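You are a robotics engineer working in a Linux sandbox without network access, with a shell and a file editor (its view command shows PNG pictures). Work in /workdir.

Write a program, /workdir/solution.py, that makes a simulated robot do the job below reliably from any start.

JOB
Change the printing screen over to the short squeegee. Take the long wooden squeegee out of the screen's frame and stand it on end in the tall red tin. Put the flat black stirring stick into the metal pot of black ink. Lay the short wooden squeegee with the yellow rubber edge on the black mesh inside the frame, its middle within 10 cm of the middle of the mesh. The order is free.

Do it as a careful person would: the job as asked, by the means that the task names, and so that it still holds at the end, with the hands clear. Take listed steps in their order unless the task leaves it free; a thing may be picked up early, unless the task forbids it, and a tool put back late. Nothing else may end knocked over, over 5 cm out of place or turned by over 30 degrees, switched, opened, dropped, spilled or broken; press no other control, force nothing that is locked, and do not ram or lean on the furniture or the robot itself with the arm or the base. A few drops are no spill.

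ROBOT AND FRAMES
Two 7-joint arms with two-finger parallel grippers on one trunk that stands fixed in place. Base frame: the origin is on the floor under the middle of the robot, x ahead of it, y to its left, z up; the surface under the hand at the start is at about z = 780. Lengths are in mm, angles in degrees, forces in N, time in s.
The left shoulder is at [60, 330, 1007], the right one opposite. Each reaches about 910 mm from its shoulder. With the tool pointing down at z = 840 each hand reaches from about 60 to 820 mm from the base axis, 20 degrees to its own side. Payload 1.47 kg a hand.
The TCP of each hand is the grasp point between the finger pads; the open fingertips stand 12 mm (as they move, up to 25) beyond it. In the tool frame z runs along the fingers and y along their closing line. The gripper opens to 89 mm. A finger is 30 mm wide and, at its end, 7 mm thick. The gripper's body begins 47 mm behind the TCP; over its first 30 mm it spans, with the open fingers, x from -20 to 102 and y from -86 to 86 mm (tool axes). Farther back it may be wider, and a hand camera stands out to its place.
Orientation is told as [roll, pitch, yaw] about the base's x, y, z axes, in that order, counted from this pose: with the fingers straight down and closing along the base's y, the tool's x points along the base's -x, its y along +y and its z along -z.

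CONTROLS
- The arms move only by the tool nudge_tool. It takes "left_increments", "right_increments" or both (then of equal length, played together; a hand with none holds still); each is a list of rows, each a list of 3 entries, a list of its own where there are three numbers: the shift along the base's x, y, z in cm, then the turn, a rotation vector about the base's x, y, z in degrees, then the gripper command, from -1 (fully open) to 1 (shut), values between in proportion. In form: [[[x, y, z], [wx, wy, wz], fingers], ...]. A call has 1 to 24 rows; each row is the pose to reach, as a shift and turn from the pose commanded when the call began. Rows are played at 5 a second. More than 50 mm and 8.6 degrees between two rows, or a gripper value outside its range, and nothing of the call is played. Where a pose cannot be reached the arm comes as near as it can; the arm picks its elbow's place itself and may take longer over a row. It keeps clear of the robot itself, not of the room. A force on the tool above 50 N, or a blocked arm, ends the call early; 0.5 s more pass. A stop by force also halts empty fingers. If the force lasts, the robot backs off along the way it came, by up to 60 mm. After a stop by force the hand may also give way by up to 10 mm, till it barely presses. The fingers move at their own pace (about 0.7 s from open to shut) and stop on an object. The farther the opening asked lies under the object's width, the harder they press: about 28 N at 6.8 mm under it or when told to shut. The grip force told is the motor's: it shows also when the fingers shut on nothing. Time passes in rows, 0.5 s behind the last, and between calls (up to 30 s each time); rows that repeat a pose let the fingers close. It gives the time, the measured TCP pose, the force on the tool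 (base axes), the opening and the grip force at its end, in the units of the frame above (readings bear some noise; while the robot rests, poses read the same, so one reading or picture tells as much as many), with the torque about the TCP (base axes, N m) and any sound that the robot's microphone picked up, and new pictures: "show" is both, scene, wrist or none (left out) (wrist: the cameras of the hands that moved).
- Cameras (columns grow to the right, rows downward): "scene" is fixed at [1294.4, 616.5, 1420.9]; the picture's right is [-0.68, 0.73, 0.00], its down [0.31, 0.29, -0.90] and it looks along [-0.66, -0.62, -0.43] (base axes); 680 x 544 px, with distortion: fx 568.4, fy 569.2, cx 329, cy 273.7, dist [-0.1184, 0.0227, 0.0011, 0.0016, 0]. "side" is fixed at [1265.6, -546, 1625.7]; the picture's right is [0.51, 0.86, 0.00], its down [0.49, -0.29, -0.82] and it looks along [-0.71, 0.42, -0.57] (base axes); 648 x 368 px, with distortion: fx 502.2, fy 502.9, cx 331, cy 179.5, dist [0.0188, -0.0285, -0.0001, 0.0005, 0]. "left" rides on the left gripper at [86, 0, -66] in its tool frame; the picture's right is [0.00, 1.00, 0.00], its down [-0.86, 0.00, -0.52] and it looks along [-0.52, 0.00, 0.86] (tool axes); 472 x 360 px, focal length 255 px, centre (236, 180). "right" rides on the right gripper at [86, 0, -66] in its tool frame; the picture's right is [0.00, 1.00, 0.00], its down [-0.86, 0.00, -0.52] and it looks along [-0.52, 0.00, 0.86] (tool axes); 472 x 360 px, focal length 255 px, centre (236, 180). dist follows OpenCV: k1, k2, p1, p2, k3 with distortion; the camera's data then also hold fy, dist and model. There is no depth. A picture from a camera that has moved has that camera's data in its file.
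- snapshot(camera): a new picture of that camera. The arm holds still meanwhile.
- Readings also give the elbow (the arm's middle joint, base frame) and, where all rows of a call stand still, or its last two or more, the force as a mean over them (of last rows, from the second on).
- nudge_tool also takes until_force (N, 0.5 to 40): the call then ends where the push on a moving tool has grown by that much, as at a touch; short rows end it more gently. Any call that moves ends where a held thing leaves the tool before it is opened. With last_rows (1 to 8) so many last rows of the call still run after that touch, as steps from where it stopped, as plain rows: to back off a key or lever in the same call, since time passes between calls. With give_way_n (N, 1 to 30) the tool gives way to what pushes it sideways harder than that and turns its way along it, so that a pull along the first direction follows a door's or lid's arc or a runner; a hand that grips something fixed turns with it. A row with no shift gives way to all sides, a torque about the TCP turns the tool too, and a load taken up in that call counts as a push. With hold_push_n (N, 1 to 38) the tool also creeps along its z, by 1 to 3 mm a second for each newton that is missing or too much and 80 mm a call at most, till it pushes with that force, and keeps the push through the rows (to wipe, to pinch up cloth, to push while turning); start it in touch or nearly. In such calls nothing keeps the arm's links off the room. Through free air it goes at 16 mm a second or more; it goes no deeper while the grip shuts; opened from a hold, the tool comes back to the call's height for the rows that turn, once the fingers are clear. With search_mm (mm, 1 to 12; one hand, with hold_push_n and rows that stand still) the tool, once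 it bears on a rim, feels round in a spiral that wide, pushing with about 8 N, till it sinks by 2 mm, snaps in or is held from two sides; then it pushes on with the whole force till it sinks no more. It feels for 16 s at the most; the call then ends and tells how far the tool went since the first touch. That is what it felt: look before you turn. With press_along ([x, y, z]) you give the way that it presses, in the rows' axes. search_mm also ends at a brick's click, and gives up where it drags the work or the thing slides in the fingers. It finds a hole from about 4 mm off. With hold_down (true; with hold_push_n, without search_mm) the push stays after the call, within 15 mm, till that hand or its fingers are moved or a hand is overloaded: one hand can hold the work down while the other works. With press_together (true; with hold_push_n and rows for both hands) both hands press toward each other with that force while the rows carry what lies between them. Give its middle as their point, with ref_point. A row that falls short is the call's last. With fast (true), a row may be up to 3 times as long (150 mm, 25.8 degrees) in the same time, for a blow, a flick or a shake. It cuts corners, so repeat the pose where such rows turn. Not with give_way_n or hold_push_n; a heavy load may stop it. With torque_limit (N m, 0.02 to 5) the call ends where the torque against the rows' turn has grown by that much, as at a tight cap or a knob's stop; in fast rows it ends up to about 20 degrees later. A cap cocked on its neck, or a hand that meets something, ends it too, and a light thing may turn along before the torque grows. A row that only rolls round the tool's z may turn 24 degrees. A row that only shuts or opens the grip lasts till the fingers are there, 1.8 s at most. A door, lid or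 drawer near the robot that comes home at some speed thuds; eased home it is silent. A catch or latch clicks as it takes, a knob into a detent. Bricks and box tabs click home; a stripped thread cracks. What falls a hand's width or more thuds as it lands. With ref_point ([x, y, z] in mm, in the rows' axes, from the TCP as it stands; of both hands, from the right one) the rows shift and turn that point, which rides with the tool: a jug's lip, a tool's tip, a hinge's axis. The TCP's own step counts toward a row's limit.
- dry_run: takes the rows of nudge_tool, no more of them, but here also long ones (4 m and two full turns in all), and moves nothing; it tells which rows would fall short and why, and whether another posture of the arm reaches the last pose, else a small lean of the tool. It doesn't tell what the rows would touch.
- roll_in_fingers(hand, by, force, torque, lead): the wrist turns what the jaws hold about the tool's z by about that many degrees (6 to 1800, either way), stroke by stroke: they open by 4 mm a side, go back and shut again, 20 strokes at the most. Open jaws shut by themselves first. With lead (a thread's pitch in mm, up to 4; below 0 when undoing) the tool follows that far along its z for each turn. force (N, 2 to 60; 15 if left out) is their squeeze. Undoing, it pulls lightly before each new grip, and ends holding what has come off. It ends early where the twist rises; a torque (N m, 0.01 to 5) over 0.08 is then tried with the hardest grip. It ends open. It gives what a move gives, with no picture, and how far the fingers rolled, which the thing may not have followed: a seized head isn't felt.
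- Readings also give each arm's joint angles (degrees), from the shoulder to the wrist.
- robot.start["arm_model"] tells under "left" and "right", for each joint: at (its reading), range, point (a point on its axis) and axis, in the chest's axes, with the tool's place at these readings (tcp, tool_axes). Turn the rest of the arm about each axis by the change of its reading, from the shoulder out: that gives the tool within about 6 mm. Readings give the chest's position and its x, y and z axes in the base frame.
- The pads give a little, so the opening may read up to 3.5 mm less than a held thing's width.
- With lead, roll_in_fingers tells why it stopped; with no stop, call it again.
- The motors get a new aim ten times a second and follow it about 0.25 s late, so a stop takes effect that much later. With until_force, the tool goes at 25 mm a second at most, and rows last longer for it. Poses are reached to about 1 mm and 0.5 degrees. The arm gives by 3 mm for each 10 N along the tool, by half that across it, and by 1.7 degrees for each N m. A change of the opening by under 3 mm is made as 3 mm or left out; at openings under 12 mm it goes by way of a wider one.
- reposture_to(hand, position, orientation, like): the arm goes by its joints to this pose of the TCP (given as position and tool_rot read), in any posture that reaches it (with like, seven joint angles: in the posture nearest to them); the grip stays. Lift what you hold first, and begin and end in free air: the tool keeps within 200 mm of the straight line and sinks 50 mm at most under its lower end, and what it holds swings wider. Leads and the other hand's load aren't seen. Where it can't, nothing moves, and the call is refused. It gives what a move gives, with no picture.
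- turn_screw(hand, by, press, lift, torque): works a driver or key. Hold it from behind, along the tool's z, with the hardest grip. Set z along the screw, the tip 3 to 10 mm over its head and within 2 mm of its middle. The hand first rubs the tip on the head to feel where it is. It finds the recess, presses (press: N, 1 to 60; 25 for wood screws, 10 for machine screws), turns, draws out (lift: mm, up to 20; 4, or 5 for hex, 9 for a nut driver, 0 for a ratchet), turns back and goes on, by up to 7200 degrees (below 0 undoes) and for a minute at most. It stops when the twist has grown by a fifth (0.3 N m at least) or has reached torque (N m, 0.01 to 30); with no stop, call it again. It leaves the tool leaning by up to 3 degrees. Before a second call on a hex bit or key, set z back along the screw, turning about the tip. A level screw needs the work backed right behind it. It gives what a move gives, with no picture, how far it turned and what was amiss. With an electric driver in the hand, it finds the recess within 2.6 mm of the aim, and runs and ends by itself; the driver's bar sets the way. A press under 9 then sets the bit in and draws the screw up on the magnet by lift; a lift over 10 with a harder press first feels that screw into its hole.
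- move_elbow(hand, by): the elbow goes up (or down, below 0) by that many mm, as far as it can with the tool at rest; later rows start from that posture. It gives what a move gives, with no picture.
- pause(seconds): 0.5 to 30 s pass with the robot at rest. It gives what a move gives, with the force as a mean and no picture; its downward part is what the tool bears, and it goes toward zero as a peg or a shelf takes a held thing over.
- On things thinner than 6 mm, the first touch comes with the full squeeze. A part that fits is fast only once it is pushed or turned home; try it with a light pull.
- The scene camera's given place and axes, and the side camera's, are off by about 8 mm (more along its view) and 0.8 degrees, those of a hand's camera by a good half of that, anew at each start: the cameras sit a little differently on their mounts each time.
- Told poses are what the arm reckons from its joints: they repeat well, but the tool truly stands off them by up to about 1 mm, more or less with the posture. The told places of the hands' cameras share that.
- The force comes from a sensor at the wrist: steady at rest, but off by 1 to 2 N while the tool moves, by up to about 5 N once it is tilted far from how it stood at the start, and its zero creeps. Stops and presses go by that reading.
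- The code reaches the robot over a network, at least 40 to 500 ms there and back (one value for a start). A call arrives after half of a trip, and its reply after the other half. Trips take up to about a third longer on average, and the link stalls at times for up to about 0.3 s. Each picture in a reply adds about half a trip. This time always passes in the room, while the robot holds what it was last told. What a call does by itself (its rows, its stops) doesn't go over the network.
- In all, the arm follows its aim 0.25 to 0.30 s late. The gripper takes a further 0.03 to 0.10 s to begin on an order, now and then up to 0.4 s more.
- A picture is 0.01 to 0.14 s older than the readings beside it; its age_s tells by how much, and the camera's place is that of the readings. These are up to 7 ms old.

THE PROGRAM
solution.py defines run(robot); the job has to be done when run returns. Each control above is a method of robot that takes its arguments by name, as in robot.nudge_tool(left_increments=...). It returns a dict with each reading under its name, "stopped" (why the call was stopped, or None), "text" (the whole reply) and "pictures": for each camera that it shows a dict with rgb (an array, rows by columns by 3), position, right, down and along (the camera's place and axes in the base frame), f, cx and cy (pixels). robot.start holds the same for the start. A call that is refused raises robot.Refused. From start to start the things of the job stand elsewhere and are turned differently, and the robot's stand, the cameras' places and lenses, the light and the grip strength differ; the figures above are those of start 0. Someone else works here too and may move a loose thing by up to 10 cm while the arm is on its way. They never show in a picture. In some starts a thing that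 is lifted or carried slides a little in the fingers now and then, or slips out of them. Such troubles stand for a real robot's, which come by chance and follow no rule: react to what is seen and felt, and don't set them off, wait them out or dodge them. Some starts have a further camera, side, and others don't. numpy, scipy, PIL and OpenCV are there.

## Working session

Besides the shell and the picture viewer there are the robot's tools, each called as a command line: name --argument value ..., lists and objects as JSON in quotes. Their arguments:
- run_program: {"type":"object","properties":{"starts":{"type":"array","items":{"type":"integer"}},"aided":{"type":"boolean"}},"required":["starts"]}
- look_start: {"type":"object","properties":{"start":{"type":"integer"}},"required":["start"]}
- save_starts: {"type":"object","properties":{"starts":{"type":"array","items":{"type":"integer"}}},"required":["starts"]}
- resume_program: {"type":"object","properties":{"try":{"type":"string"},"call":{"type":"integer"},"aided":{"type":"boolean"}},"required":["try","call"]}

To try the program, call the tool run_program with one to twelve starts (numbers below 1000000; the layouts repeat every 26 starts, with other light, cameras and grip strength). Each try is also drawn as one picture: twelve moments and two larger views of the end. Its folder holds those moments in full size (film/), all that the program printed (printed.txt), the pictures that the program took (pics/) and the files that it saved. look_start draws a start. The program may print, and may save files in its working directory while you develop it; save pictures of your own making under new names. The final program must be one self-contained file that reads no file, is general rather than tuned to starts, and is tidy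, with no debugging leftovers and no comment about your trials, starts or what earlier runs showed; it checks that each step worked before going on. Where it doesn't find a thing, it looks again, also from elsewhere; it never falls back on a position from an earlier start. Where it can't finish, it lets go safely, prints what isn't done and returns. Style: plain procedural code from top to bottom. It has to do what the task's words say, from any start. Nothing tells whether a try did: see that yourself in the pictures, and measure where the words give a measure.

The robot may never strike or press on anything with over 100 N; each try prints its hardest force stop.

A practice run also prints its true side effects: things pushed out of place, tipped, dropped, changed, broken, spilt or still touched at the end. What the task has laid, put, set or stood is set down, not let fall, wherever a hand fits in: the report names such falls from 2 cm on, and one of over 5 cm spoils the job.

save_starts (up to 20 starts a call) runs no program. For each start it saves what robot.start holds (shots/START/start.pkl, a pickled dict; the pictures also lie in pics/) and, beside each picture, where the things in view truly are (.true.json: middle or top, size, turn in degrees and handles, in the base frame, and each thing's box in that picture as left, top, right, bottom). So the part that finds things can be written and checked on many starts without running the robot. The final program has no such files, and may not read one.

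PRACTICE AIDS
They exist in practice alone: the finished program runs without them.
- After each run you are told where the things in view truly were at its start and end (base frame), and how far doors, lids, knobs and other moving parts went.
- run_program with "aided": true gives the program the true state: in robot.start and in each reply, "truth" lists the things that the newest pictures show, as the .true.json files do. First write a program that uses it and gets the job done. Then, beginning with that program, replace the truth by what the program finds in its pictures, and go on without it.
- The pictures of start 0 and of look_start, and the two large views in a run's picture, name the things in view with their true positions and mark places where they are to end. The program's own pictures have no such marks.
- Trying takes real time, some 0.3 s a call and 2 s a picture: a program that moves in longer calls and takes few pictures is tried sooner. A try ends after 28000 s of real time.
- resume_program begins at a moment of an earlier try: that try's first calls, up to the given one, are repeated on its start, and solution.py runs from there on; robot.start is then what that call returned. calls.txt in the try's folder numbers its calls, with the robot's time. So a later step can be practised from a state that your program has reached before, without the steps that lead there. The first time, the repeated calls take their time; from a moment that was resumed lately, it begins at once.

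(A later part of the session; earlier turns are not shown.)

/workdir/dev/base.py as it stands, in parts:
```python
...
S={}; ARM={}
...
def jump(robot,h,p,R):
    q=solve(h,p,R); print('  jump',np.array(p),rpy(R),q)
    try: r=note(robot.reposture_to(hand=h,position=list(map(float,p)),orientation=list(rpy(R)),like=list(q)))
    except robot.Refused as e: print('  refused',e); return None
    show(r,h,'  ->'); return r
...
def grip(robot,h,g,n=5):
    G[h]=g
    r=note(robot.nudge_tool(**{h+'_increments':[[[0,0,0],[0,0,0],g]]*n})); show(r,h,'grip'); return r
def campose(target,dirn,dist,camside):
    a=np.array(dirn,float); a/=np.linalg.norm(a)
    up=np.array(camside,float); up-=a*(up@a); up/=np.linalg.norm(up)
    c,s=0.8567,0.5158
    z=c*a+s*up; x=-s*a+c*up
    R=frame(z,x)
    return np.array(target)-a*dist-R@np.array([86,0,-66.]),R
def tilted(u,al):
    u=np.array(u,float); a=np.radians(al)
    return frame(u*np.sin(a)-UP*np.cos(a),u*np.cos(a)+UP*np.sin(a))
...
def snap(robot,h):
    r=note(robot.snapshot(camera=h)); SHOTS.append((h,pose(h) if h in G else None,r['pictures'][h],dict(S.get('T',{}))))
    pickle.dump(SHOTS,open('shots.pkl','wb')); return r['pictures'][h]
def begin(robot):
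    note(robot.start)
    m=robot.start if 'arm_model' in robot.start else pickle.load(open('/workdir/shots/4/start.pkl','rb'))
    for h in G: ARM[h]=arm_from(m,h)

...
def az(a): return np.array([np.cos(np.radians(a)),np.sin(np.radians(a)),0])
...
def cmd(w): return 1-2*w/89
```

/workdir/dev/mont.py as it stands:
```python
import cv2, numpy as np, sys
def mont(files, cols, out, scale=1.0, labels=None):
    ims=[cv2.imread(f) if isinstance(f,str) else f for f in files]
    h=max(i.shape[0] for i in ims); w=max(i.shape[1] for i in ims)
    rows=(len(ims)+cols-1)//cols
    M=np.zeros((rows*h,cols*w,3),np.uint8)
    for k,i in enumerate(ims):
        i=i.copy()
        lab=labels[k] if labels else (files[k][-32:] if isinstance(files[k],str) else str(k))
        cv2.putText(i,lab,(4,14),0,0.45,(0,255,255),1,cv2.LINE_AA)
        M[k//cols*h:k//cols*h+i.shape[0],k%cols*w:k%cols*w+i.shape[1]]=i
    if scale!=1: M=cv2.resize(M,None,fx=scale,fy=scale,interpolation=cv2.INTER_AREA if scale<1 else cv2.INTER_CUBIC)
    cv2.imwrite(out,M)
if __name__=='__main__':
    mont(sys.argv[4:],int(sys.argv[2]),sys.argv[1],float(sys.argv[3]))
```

run_program --starts '[4,5,8,9]' --aided true

```text
start 4: the program ran to its end; ended at 46 s after 30 calls; force stops 0; side effects: squeegee is still touched; picture: runs/006_start4/film.png
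truly, at the start (base frame, mm): long squeegee middle [634.0, 48.0, 796.0], turned -90.0 degrees; red tool tin middle [335.0, -418.0, 865.0], turned -140.0 degrees; black ink stirrer middle [380.0, 135.0, 783.0], turned -9.0 degrees; black ink pot middle [430.0, 289.0, 823.0], turned -105.0 degrees; short squeegee middle [374.0, -95.0, 790.0], turned -90.0 degrees; screen mesh top [810.0, 48.0, 786.0], turned -90.0 degrees
truly, at the end (base frame, mm): long squeegee middle [290.0, -419.0, 1141.0], turned 0.0 degrees; red tool tin middle [335.0, -418.0, 865.0], turned -140.0 degrees; black ink stirrer middle [380.0, 135.0, 783.0], turned -9.0 degrees; black ink pot middle [430.0, 289.0, 823.0], turned -105.0 degrees; short squeegee middle [374.0, -95.0, 790.0], turned -90.0 degrees; screen mesh top [810.0, 48.0, 786.0], turned -90.0 degrees
truly, parts that move: printing screen turns from 0 (shut) to 100 (open) degrees: -0 at the start, -0 to -0 on the way, -0 at the end

start 5: the program ran to its end; ended at 46 s after 30 calls; force stops 0; side effects: squeegee is still touched; picture: runs/006_start5/film.png
truly, at the start (base frame, mm): long squeegee middle [634.0, 48.0, 796.0], turned -90.0 degrees; red tool tin middle [419.0, -443.0, 865.0], turned 151.0 degrees; black ink stirrer middle [309.0, 232.0, 783.0], turned -69.0 degrees; black ink pot middle [460.0, 152.0, 823.0], turned 43.0 degrees; short squeegee middle [374.0, -95.0, 790.0], turned -90.0 degrees; screen mesh top [810.0, 48.0, 786.0], turned -90.0 degrees
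truly, at the end (base frame, mm): long squeegee middle [414.0, -442.0, 1138.0], turned -179.0 degrees; red tool tin middle [419.0, -443.0, 865.0], turned 151.0 degrees; black ink stirrer middle [309.0, 232.0, 783.0], turned -69.0 degrees; black ink pot middle [460.0, 152.0, 823.0], turned 43.0 degrees; short squeegee middle [374.0, -95.0, 790.0], turned -90.0 degrees; screen mesh top [810.0, 48.0, 786.0], turned -90.0 degrees; lid middle [777.0, -366.0, 1008.0], turned 4.0 degrees
truly, parts that move: printing screen turns from 0 (shut) to 100 (open) degrees: -0 at the start, -0 to -0 on the way, -0 at the end

start 8: the program ran to its end; ended at 43 s after 30 calls; force stops 0; side effects: squeegee is still touched; picture: runs/006_start8/film.png
truly, at the start (base frame, mm): long squeegee middle [634.0, 48.0, 796.0], turned -90.0 degrees; red tool tin middle [354.0, -381.0, 865.0], turned -100.0 degrees; black ink stirrer middle [483.0, -52.0, 783.0], turned 81.0 degrees; black ink pot middle [460.0, 163.0, 823.0], turned 124.0 degrees; short squeegee middle [374.0, -95.0, 790.0], turned -90.0 degrees; screen mesh top [810.0, 48.0, 786.0], turned -90.0 degrees
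truly, at the end (base frame, mm): long squeegee middle [413.0, -381.0, 1167.0], turned -179.0 degrees; red tool tin middle [354.0, -381.0, 865.0], turned -100.0 degrees; black ink stirrer middle [483.0, -52.0, 783.0], turned 81.0 degrees; black ink pot middle [460.0, 163.0, 823.0], turned 124.0 degrees; short squeegee middle [374.0, -95.0, 790.0], turned -90.0 degrees; screen mesh top [810.0, 48.0, 786.0], turned -90.0 degrees
truly, parts that move: printing screen turns from 0 (shut) to 100 (open) degrees: -0 at the start, -0 to -0 on the way, -0 at the end

start 9: the program ran to its end; ended at 49 s after 30 calls; force stops 0; side effects: squeegee is still touched; picture: runs/006_start9/film.png
truly, at the start (base frame, mm): long squeegee middle [634.0, 48.0, 796.0], turned -90.0 degrees; red tool tin middle [363.0, -402.0, 865.0], turned -25.0 degrees; black ink stirrer middle [268.0, 195.0, 783.0], turned -85.0 degrees; black ink pot middle [457.0, 310.0, 823.0], turned 66.0 degrees; short squeegee middle [374.0, -95.0, 790.0], turned -90.0 degrees; screen mesh top [810.0, 48.0, 786.0], turned -90.0 degrees
truly, at the end (base frame, mm): long squeegee middle [330.0, -402.0, 1145.0], turned 0.0 degrees; red tool tin middle [363.0, -402.0, 865.0], turned -25.0 degrees; black ink stirrer middle [268.0, 195.0, 783.0], turned -85.0 degrees; black ink pot middle [457.0, 310.0, 823.0], turned 66.0 degrees; short squeegee middle [374.0, -95.0, 790.0], turned -90.0 degrees; screen mesh top [810.0, 48.0, 786.0], turned -90.0 degrees
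truly, parts that move: printing screen turns from 0 (shut) to 100 (open) degrees: -0 at the start, -0 to -0 on the way, -0 at the end
```

```bash
cd /workdir; for s in 4 5 8 9; do head -1 runs/006_start$s/log.txt; tail -n +8 runs/006_start$s/log.txt | sed -e 's/q \[[^]]*\]//' -e 's/long squeegee//' | paste - - | awk 'NR==1||NR==3||NR>=5' | tr -s ' '| cut -c1-200; done; python3 dev/mont.py dev/m1.png 4 1 $(for s in 4 5 8; do ls runs/006_start$s/pics/*right.png | grep -v 000_ | sed -n '2p;6p;9p;11p'; done)
```

```text
45 115
grip 11.5 [634.3 -66.5 808.7] [ 0. 45.1 -90.3] F [0.2 0.6 0.6] M [-0.1, 0.0, 0.03] w 82.9 27.7 	 TRUE [634.0, 48.0, 796.0] -90.0 84 [780.0, 813.0]
move 15.7 [634.1 -50.9 897.8] [ -0.1 45. -90.2] F [-0.4 0.3 -0.9] M [-0.16, -0.04, 0.01] w 82.9 27.7 	 TRUE [637.0, 58.0, 847.0] -91.0 86 [783.0, 911.0]
move 19.8 [634.4 -5.6 977.2] [ -0.3 45.3 -89.7] F [-0.2 0.4 -2. ] M [-0.2, -0.01, 0.04] w 82.1 25.4 	 TRUE [634.0, 83.0, 890.0] -90.0 90 [786.0, 994.0]
move 21.9 [ 633.8 27.3 1008.8] [ -0.5 45. -90.4] F [-0.5 1. -1.8] M [-0.26, -0.03, 0.01] w 82.1 25.3 	 TRUE [634.0, 101.0, 907.0] -90.0 90 [786.0, 1028.0]
move 24.0 [ 634.1 64.2 1034.9] [ 0.7 44.9 -89.7] F [-0.3 1. -2.3] M [-0.21, -0.11, -0.05] w 82.1 25.1 	 TRUE [635.0, 121.0, 922.0] -91.0 90 [786.0, 1057.0]
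move 27.1 [ 593.8 3.7 1085. ] [ 0.2 44.9 -90. ] F [-0.1 0.9 -2.4] M [-0.27, -0.04, 0.02] w 82.1 25.4 	 TRUE [594.0, 57.0, 970.0] -91.0 90 [832.0, 1107.0]
pause 31.1 [ 593.8 4. 1085. ] [ 0.2 44.9 -90. ] F [-0.1 0.8 -2.4] M [-0.28, -0.04, 0.03] w 82.1 25.2 	 TRUE [594.0, 57.0, 970.0] -91.0 90 [832.0, 1107.0]
move 34.6 [ 520.1 -50.1 1180.8] [ -0.2 0.3 -90.1] F [-0.8 0.2 -3.2] M [0.1, -0.14, 0.01] w 82.1 25.8 	 TRUE [520.0, -94.0, 1061.0] 89.0 90 [917.0, 1205.0]
pause 39.1 [ 520.5 -49.8 1180.8] [ -0.3 0. -90.1] F [-0.2 0.3 -3. ] M [0.07, -0.05, 0.0] w 82.1 24.9 	 TRUE [520.0, -94.0, 1062.0] 89.0 90 [918.0, 1205.0]
move 40.6 [ 520.2 -49.9 1214.8] [ -0.2 0.2 -90.1] F [-0.7 0. -2.8] M [0.12, -0.14, 0.0] w 82.1 25.0 	move 45.6 [ 334.5 -418.7 1260.5] [ 0.2 0.1 180. ] F [-0.3 0.1 -3.1] M [-0.05, -0.18, 0.01] w 82.1 2
 TRUE [290.0, -419.0, 1141.0] 0.0 90 [997.0, 1285.0]	
30 115
grip 11.5 [633.3 -62.2 807.3] [ -0.5 29.8 -90.2] F [-1.5 -0.6 0.1] M [0.08, -0.13, -0.06] w 83.3 27.8 	 TRUE [634.0, 48.0, 796.0] -90.0 84 [780.0, 813.0]
move 15.8 [635.1 -45.9 897.5] [ 0. 29.7 -90.3] F [-0.4 0.1 -2.2] M [0.0, -0.03, -0.01] w 82.9 26.7 	 TRUE [639.0, 59.0, 848.0] -92.0 89 [785.0, 911.0]
move 20.1 [634.5 0.8 976.4] [ 0.2 30.2 -90.2] F [-0.5 -0.4 -2.5] M [-0.08, -0.04, -0.02] w 81.9 25.1 	 TRUE [636.0, 85.0, 892.0] -91.0 90 [786.0, 998.0]
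move 22.3 [ 634.1 31.6 1008.6] [ -0.1 30.2 -90. ] F [-0.2 -0.5 -2.4] M [-0.01, -0.04, -0.01] w 81.9 25.6 	 TRUE [634.0, 101.0, 910.0] -90.0 90 [786.0, 1034.0]
move 24.6 [ 633.6 70. 1033.8] [ -0.1 29.8 -90.1] F [-0.1 0. -3.4] M [-0.11, -0.03, -0.01] w 81.9 25.1 	 TRUE [634.0, 130.0, 929.0] -90.0 90 [797.0, 1060.0]
move 27.8 [ 593.7 10. 1084. ] [ 0. 30. -90.] F [-0.2 -0.1 -3.8] M [-0.05, -0.06, -0.02] w 81.9 24.8 	 TRUE [594.0, 69.0, 978.0] -90.0 90 [846.0, 1110.0]
pause 31.9 [ 593.6 10.1 1084.2] [ 0.1 30. -90. ] F [-0.3 0. -3.4] M [-0.11, -0.07, -0.04] w 81.9 24.8 	 TRUE [594.0, 69.0, 978.0] -90.0 90 [846.0, 1111.0]
move 34.5 [ 520.1 -49.9 1180.2] [ -0.2 0.5 -90.1] F [-0.2 -0.1 -3.2] M [0.04, -0.05, -0.01] w 81.9 25.9 	 TRUE [521.0, -54.0, 1059.0] -164.0 90 [911.0, 1207.0]
pause 38.9 [ 520.3 -49.7 1180.3] [ 0.1 -0.1 -90.1] F [-0.3 0. -2.9] M [0.02, -0.06, -0.01] w 81.9 25.3 	 TRUE [521.0, -54.0, 1059.0] -155.0 90 [911.0, 1207.0]
move 40.5 [ 519.4 -50.9 1218.8] [ 0.4 0.1 -90.1] F [-0.1 0.2 -2.9] M [-0.01, -0.02, -0.01] w 81.9 24.9 	move 45.5 [ 418.1 -442.9 1259.9] [ -0.2 0.1 -179.6] F [-0.3 0.2 -3.1] M [-0.06, -0.06, -0.01] w 
 TRUE [414.0, -442.0, 1138.0] -179.0 90 [991.0, 1286.0]	
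15 115
grip 12.5 [634.5 -56.6 804.7] [ 0. 14.9 -90. ] F [ 0.5 0.2 -0.1] M [-0.02, 0.04, 0.02] w 82.9 28.0 	 TRUE [635.0, 48.0, 797.0] -90.0 85 [781.0, 812.0]
move 16.1 [634.3 -40.4 895.2] [ 0. 15. -89.9] F [ 0.3 0. -2.3] M [-0.14, 0.02, 0.03] w 82.1 25.7 	 TRUE [635.0, 59.0, 850.0] -90.0 90 [786.0, 914.0]
move 19.7 [633.3 5.1 973.2] [ 0. 14.7 -89.9] F [ 0.1 0.2 -3. ] M [-0.26, -0.02, 0.03] w 82.1 25.3 	 TRUE [633.0, 93.0, 907.0] -90.0 90 [812.0, 1002.0]
move 21.4 [ 634. 37.1 1006.4] [ 0.1 15.4 -89.9] F [ 0.3 0.2 -2.8] M [-0.24, 0.01, 0.04] w 82.1 25.7 	 TRUE [634.0, 120.0, 933.0] -90.0 90 [828.0, 1038.0]
move 23.2 [ 634.2 75. 1032.2] [ -0.3 15. -90.1] F [ 0.2 -0.1 -3. ] M [-0.19, -0.01, 0.03] w 82.1 25.6 	 TRUE [634.0, 157.0, 958.0] -89.0 89 [853.0, 1064.0]
move 25.9 [ 594.1 15. 1082.9] [ 0.2 14.7 -90. ] F [ 0.3 0.3 -3. ] M [-0.25, 0.0, 0.04] w 82.1 25.1 	 TRUE [594.0, 97.0, 1009.0] -90.0 90 [902.0, 1115.0]
pause 29.6 [ 594.2 14.7 1082.6] [ 0.2 14.7 -90. ] F [ 0.3 0.3 -3.1] M [-0.24, 0.0, 0.03] w 82.1 26.2 	 TRUE [594.0, 96.0, 1008.0] -90.0 90 [902.0, 1114.0]
move 32.3 [ 519.7 -49.2 1180.4] [ -0.1 0.3 -90.1] F [ 0.1 -0.1 -3.2] M [-0.16, -0.01, 0.01] w 82.1 25.2 	 TRUE [520.0, 11.0, 1088.0] -90.0 90 [959.0, 1217.0]
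pause 36.1 [ 520.1 -49.3 1180.4] [ 0. 0.3 -90.1] F [ 0. 0. -2.8] M [-0.16, -0.04, 0.0] w 82.1 24.8 	 TRUE [520.0, 11.0, 1088.0] -90.0 90 [959.0, 1216.0]
move 37.5 [ 519.7 -50.8 1215.8] [ -0.1 0.3 -90.2] F [ 0. 0.1 -3.1] M [-0.18, -0.05, 0.0] w 82.1 25.6 	move 42.2 [ 353.1 -380.9 1259.2] [ 0. -0.2 180. ] F [ 0.3 0.2 -3. ] M [-0.05, 0.2, 0.01] w 82.1 26
 TRUE [413.0, -381.0, 1167.0] -179.0 90 [1038.0, 1296.0]	
45 105
grip 12.3 [634.3 -56.8 808.4] [ -0.2 45.1 -90.2] F [1.1 1.4 0.5] M [-0.2, 0.11, 0.1] w 82.8 27.8 	 TRUE [634.0, 48.0, 797.0] -90.0 85 [781.0, 812.0]
move 17.0 [634.7 -41.1 895.2] [ -0.2 45.1 -90. ] F [ 0.6 1.3 -1.1] M [-0.2, 0.1, 0.14] w 82.8 27.1 	 TRUE [637.0, 59.0, 848.0] -91.0 87 [784.0, 911.0]
move 21.6 [634.7 2.7 970.3] [ 0.2 45. -89.7] F [ 0.9 0.9 -1.3] M [-0.23, 0.13, 0.13] w 81.8 25.9 	 TRUE [635.0, 84.0, 891.0] -91.0 90 [786.0, 995.0]
move 23.9 [ 633. 33.4 1001.1] [ -0.1 45.3 -90.5] F [ 1. 1.2 -1.8] M [-0.34, 0.09, 0.1] w 81.8 25.4 	 TRUE [634.0, 102.0, 908.0] -91.0 90 [786.0, 1030.0]
move 26.1 [ 634.4 68.6 1025.9] [ -0.2 45.1 -90.1] F [ 1. 1.3 -2.3] M [-0.36, 0.08, 0.11] w 81.8 25.3 	 TRUE [634.0, 124.0, 924.0] -90.0 90 [790.0, 1058.0]
move 29.2 [ 594.2 8.5 1076.7] [ 0. 44.8 -89.8] F [ 1. 1.5 -2.1] M [-0.38, 0.08, 0.11] w 81.8 25.3 	 TRUE [594.0, 62.0, 973.0] -91.0 90 [838.0, 1108.0]
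pause 33.4 [ 594.3 8.8 1076.5] [ 0. 44.8 -89.8] F [ 0.8 1.4 -2.1] M [-0.37, 0.07, 0.1] w 81.8 25.4 	 TRUE [594.0, 62.0, 973.0] -91.0 90 [838.0, 1108.0]
move 36.7 [ 520.4 -50. 1181. ] [ 0.2 0.4 -90. ] F [ 0. 0.4 -2.8] M [0.07, -0.01, 0.0] w 81.8 25.6 	 TRUE [520.0, -92.0, 1071.0] 91.0 90 [928.0, 1214.0]
pause 41.4 [ 520.8 -49.7 1180.2] [ 0. 0.1 -90. ] F [ 0. 0.2 -2.8] M [0.07, -0.02, 0.0] w 81.8 25.1 	 TRUE [520.0, -92.0, 1071.0] 90.0 90 [928.0, 1214.0]
move 43.2 [ 518.9 -50.5 1219.5] [ 0.6 0.3 -90. ] F [-0.1 -0.1 -3. ] M [0.12, -0.03, 0.0] w 81.8 25.2 	move 48.0 [ 362.6 -402.1 1258.8] [ -0.3 -0.4 -179.9] F [-0.1 0.3 -2.7] M [-0.08, -0.09, 0.01] w 81
 TRUE [330.0, -402.0, 1145.0] 0.0 90 [999.0, 1291.0]	
```

View /workdir/dev/m1.png

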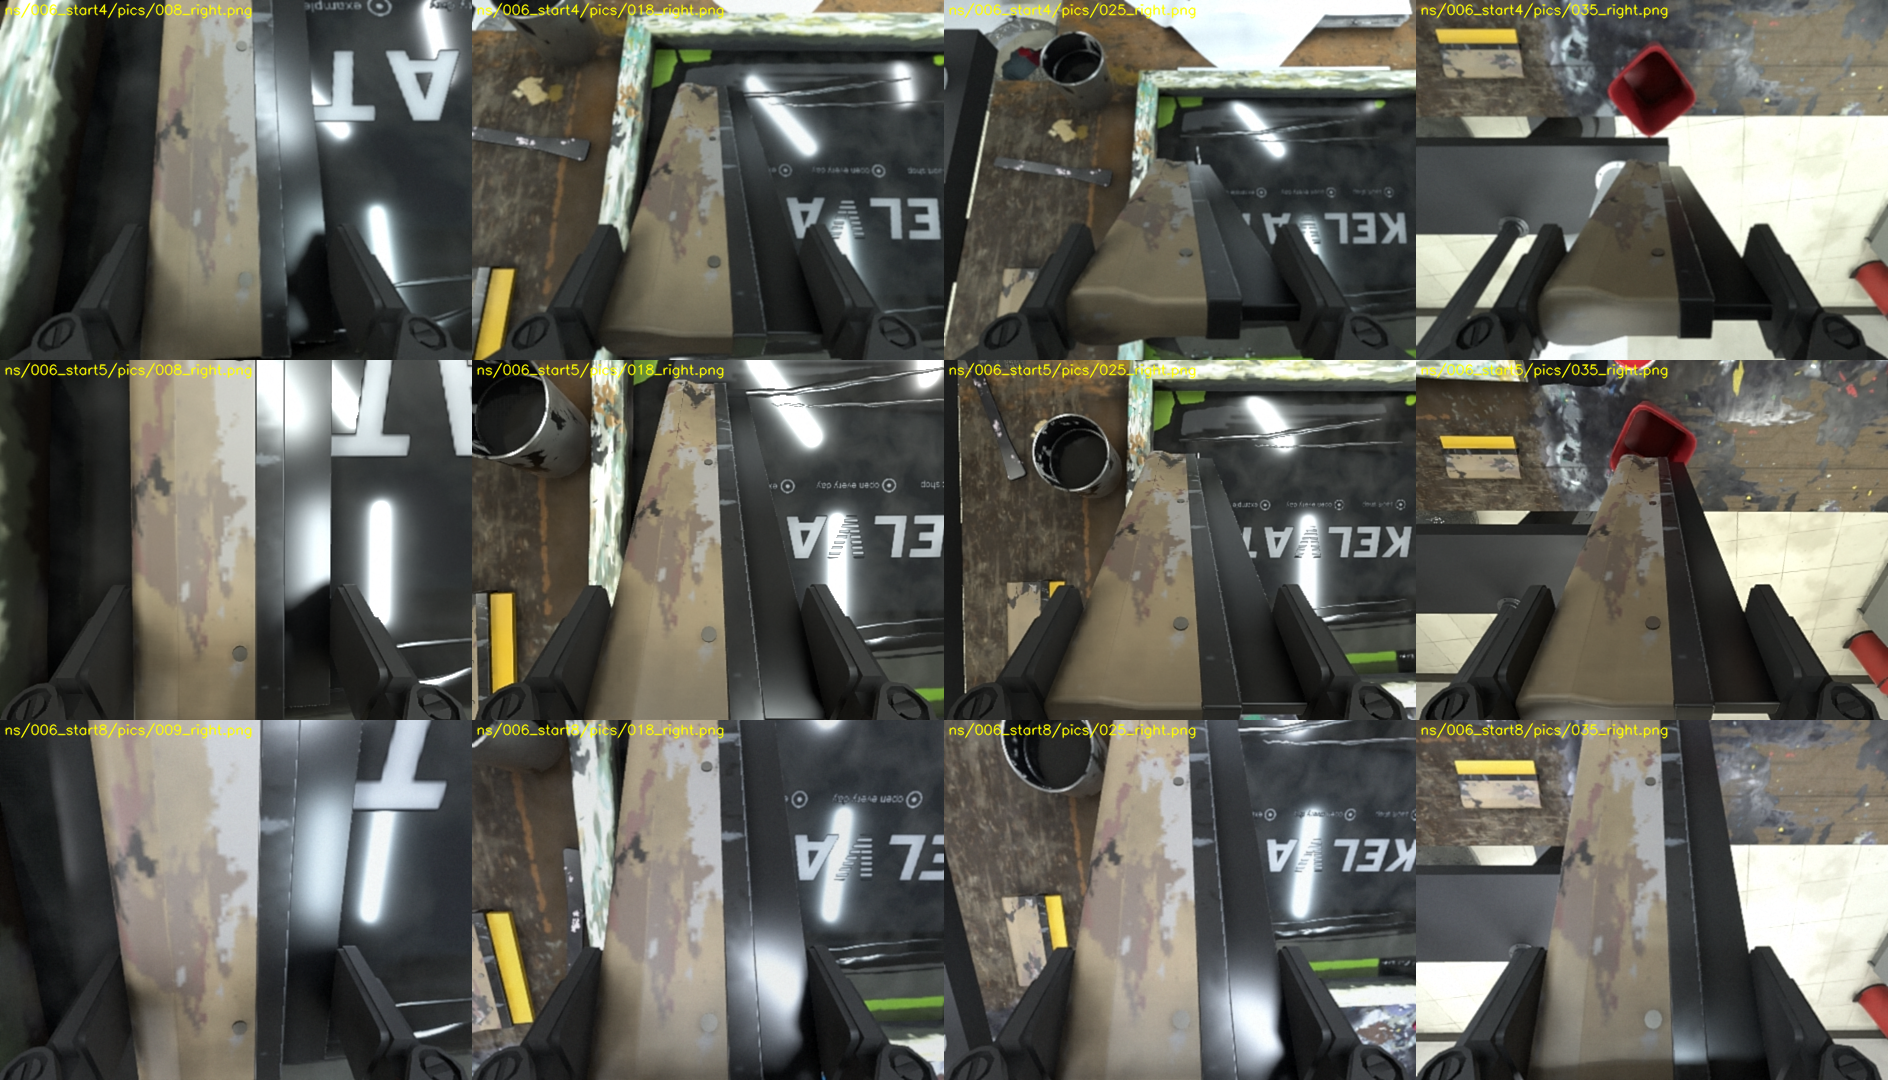

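```bash
cd /workdir; cat > dev/ex5.py <<'E'
def run(robot):
    begin(robot); T=S['T']
    # right hand poses for the left camera to look at
    jump(robot,'right',[420,-80,1100],tilted(az(90),0))
    jump(robot,'left',[400,330,1200],tilted(az(-90),0))
    p,R=campose([420,-80,1180],[0,-1,0],300,[0,0,-1])
    jump(robot,'left',p,R); snap(robot,'left')
    grip(robot,'right',cmd(32)); snap(robot,'left')
    jump(robot,'right',[420,-80,1100],tilted(az(0),0)); snap(robot,'left')
    grip(robot,'right',-1)
    jump(robot,'left',[250,500,1200],tilted([1,0,0],0))
    for t,d,up in [([560,-140,780],280,[1,0,0]),([540,60,780],280,[1,0,0]),([620,-60,780],300,[0,1,0]),([335,-418,950],200,[0,1,0])]:
        jump(robot,'right',*campose(t,[0,0,-1],d,up)); snap(robot,'right')
    jump(robot,'right',[600,-100,1150],tilted(az(20),45)); snap(robot,'right')
    jump(robot,'right',[650,-50,1150],tilted(az(20),35)); snap(robot,'right')
    jump(robot,'right',[500,-150,1150],tilted(az(20),0))
    jump(robot,'right',[650,-50,1050],tilted(az(-160),-15)); snap(robot,'right')
E
cat dev/base.py dev/ex5.py > solution.py
```

```text
(no output)
```

run_program --starts '[8]' --aided true

```text
start 8: the program ran to its end; ended at 42 s after 25 calls; force stops 0; side effects: none; picture: runs/007_start8/film.png
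truly, at the start (base frame, mm): long squeegee middle [634.0, 48.0, 796.0], turned -90.0 degrees; red tool tin middle [354.0, -381.0, 865.0], turned -100.0 degrees; black ink stirrer middle [483.0, -52.0, 783.0], turned 81.0 degrees; black ink pot middle [460.0, 163.0, 823.0], turned 124.0 degrees; short squeegee middle [374.0, -95.0, 790.0], turned -90.0 degrees; screen mesh top [810.0, 48.0, 786.0], turned -90.0 degrees
truly, at the end (base frame, mm): long squeegee middle [634.0, 48.0, 796.0], turned -90.0 degrees; red tool tin middle [354.0, -381.0, 865.0], turned -100.0 degrees; black ink stirrer middle [483.0, -52.0, 783.0], turned 81.0 degrees; black ink pot middle [460.0, 163.0, 823.0], turned 124.0 degrees; short squeegee middle [374.0, -95.0, 790.0], turned -90.0 degrees; screen mesh top [810.0, 48.0, 786.0], turned -90.0 degrees; printing screen middle [814.0, 48.0, 797.0], turned to -0.0 degrees (shut 0.0, open 100.0); carrier bag on the print bed middle [792.0, 57.0, 780.0], its own corners [[591.0, 336.0, 780.0], [593.0, -224.0, 780.0], [993.0, -222.0, 780.0], [991.0, 338.0, 780.0]], 100% lying open; lid middle [777.0, -366.0, 1008.0], turned 4.0 degrees; black rag middle [584.0, -300.0, 789.0], its own corners [[515.0, -352.0, 780.0], [650.0, -358.0, 780.0], [656.0, -234.0, 780.0], [502.0, -236.0, 784.0]], 74% lying open; large thinner bottle middle [777.0, -366.0, 896.0], turned 4.0 degrees; green ink pot middle [675.0, -400.0, 828.0], turned -50.0 degrees; red ink pot middle [565.0, -415.0, 828.0], turned -10.0 degrees
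truly, parts that move: printing screen turns from 0 (shut) to 100 (open) degrees: -0 at the start, -0 to -0 on the way, -0 at the end
```

```bash
cd /workdir; grep -c . runs/007_start8/log.txt; grep refused runs/007_start8/log.txt; cat > dev/ortho.py <<'E'
import numpy as np, cv2
def proj(pic,P):
    d=P-pic['position']; z=d@pic['along']
    return np.stack([pic['cx']+pic['f']*(d@pic['right'])/z, pic['cy']+pic['f']*(d@pic['down'])/z],-1)
def plane_view(pic,o,a,b,na,nb,res,grid=20,labels=True):
    A,B=np.meshgrid(np.arange(na)*res,np.arange(nb)*res)
    P=np.array(o,float)+A[...,None]*np.array(a,float)+B[...,None]*np.array(b,float)
    uv=proj(pic,P).astype(np.float32)
    im=cv2.remap(pic['rgb'][...,::-1].copy(),uv[...,0],uv[...,1],cv2.INTER_CUBIC)
    if grid:
        o=np.array(o,float); ov=im.copy()
        for ax,n,v in((0,na,np.array(a,float)),(1,nb,np.array(b,float))):
            c0=o@abs(v); sg=v.sum()
            for k in range(int(np.floor((c0-n*res)/grid)),int((c0+n*res)/grid)+1):
                t=int(round((k*grid-c0)*sg/res))
                if 0<=t<n:
                    cv2.line(ov,(t,0) if ax==0 else (0,t),(t,nb) if ax==0 else (na,t),(0,255,255),1)
                    if k%2==0: cv2.putText(im,str(k*grid),(t+1,nb-5) if ax==0 else (2,t-1),0,0.35,(0,255,0),1); cv2.putText(ov,str(k*grid),(t+1,nb-5) if ax==0 else (2,t-1),0,0.35,(0,255,0),1)
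        im=cv2.addWeighted(im,0.75,ov,0.25,0)
    return im
E
python3 - <<'E'
import sys; sys.path.insert(0,'dev')
import pickle; from ortho import *; from mont import mont
S=pickle.load(open('runs/007_start8/shots.pkl','rb'))
ims=[plane_view(S[0][2],[300,-65,1380],[1,0,0],[0,0,-1],500,640,0.5),plane_view(S[1][2],[300,-65,1380],[1,0,0],[0,0,-1],500,640,0.5),plane_view(S[2][2],[320,-80,1380],[1,0,0],[0,0,-1],500,640,0.5)]
mont(ims,3,'dev/m1.png',1.2)
ims=[plane_view(S[3][2],[440,-260,817],[0,1,0],[1,0,0],600,500,0.5),plane_view(S[4][2],[440,0,817],[0,1,0],[1,0,0],600,500,0.5),plane_view(S[6][2],[280,-480,950],[0,1,0],[1,0,0],600,500,0.33),
plane_view(S[9][2],[480,-300,817],[0,1,0],[1,0,0],600,560,1.25,grid=50),plane_view(S[8][2],[480,-300,817],[0,1,0],[1,0,0],600,560,1.25,grid=50),plane_view(S[5][2],[500,-200,804],[0,1,0],[1,0,0],600,500,0.5)]
mont(ims,3,'dev/m2.png',1)
E
```

```text
28
```

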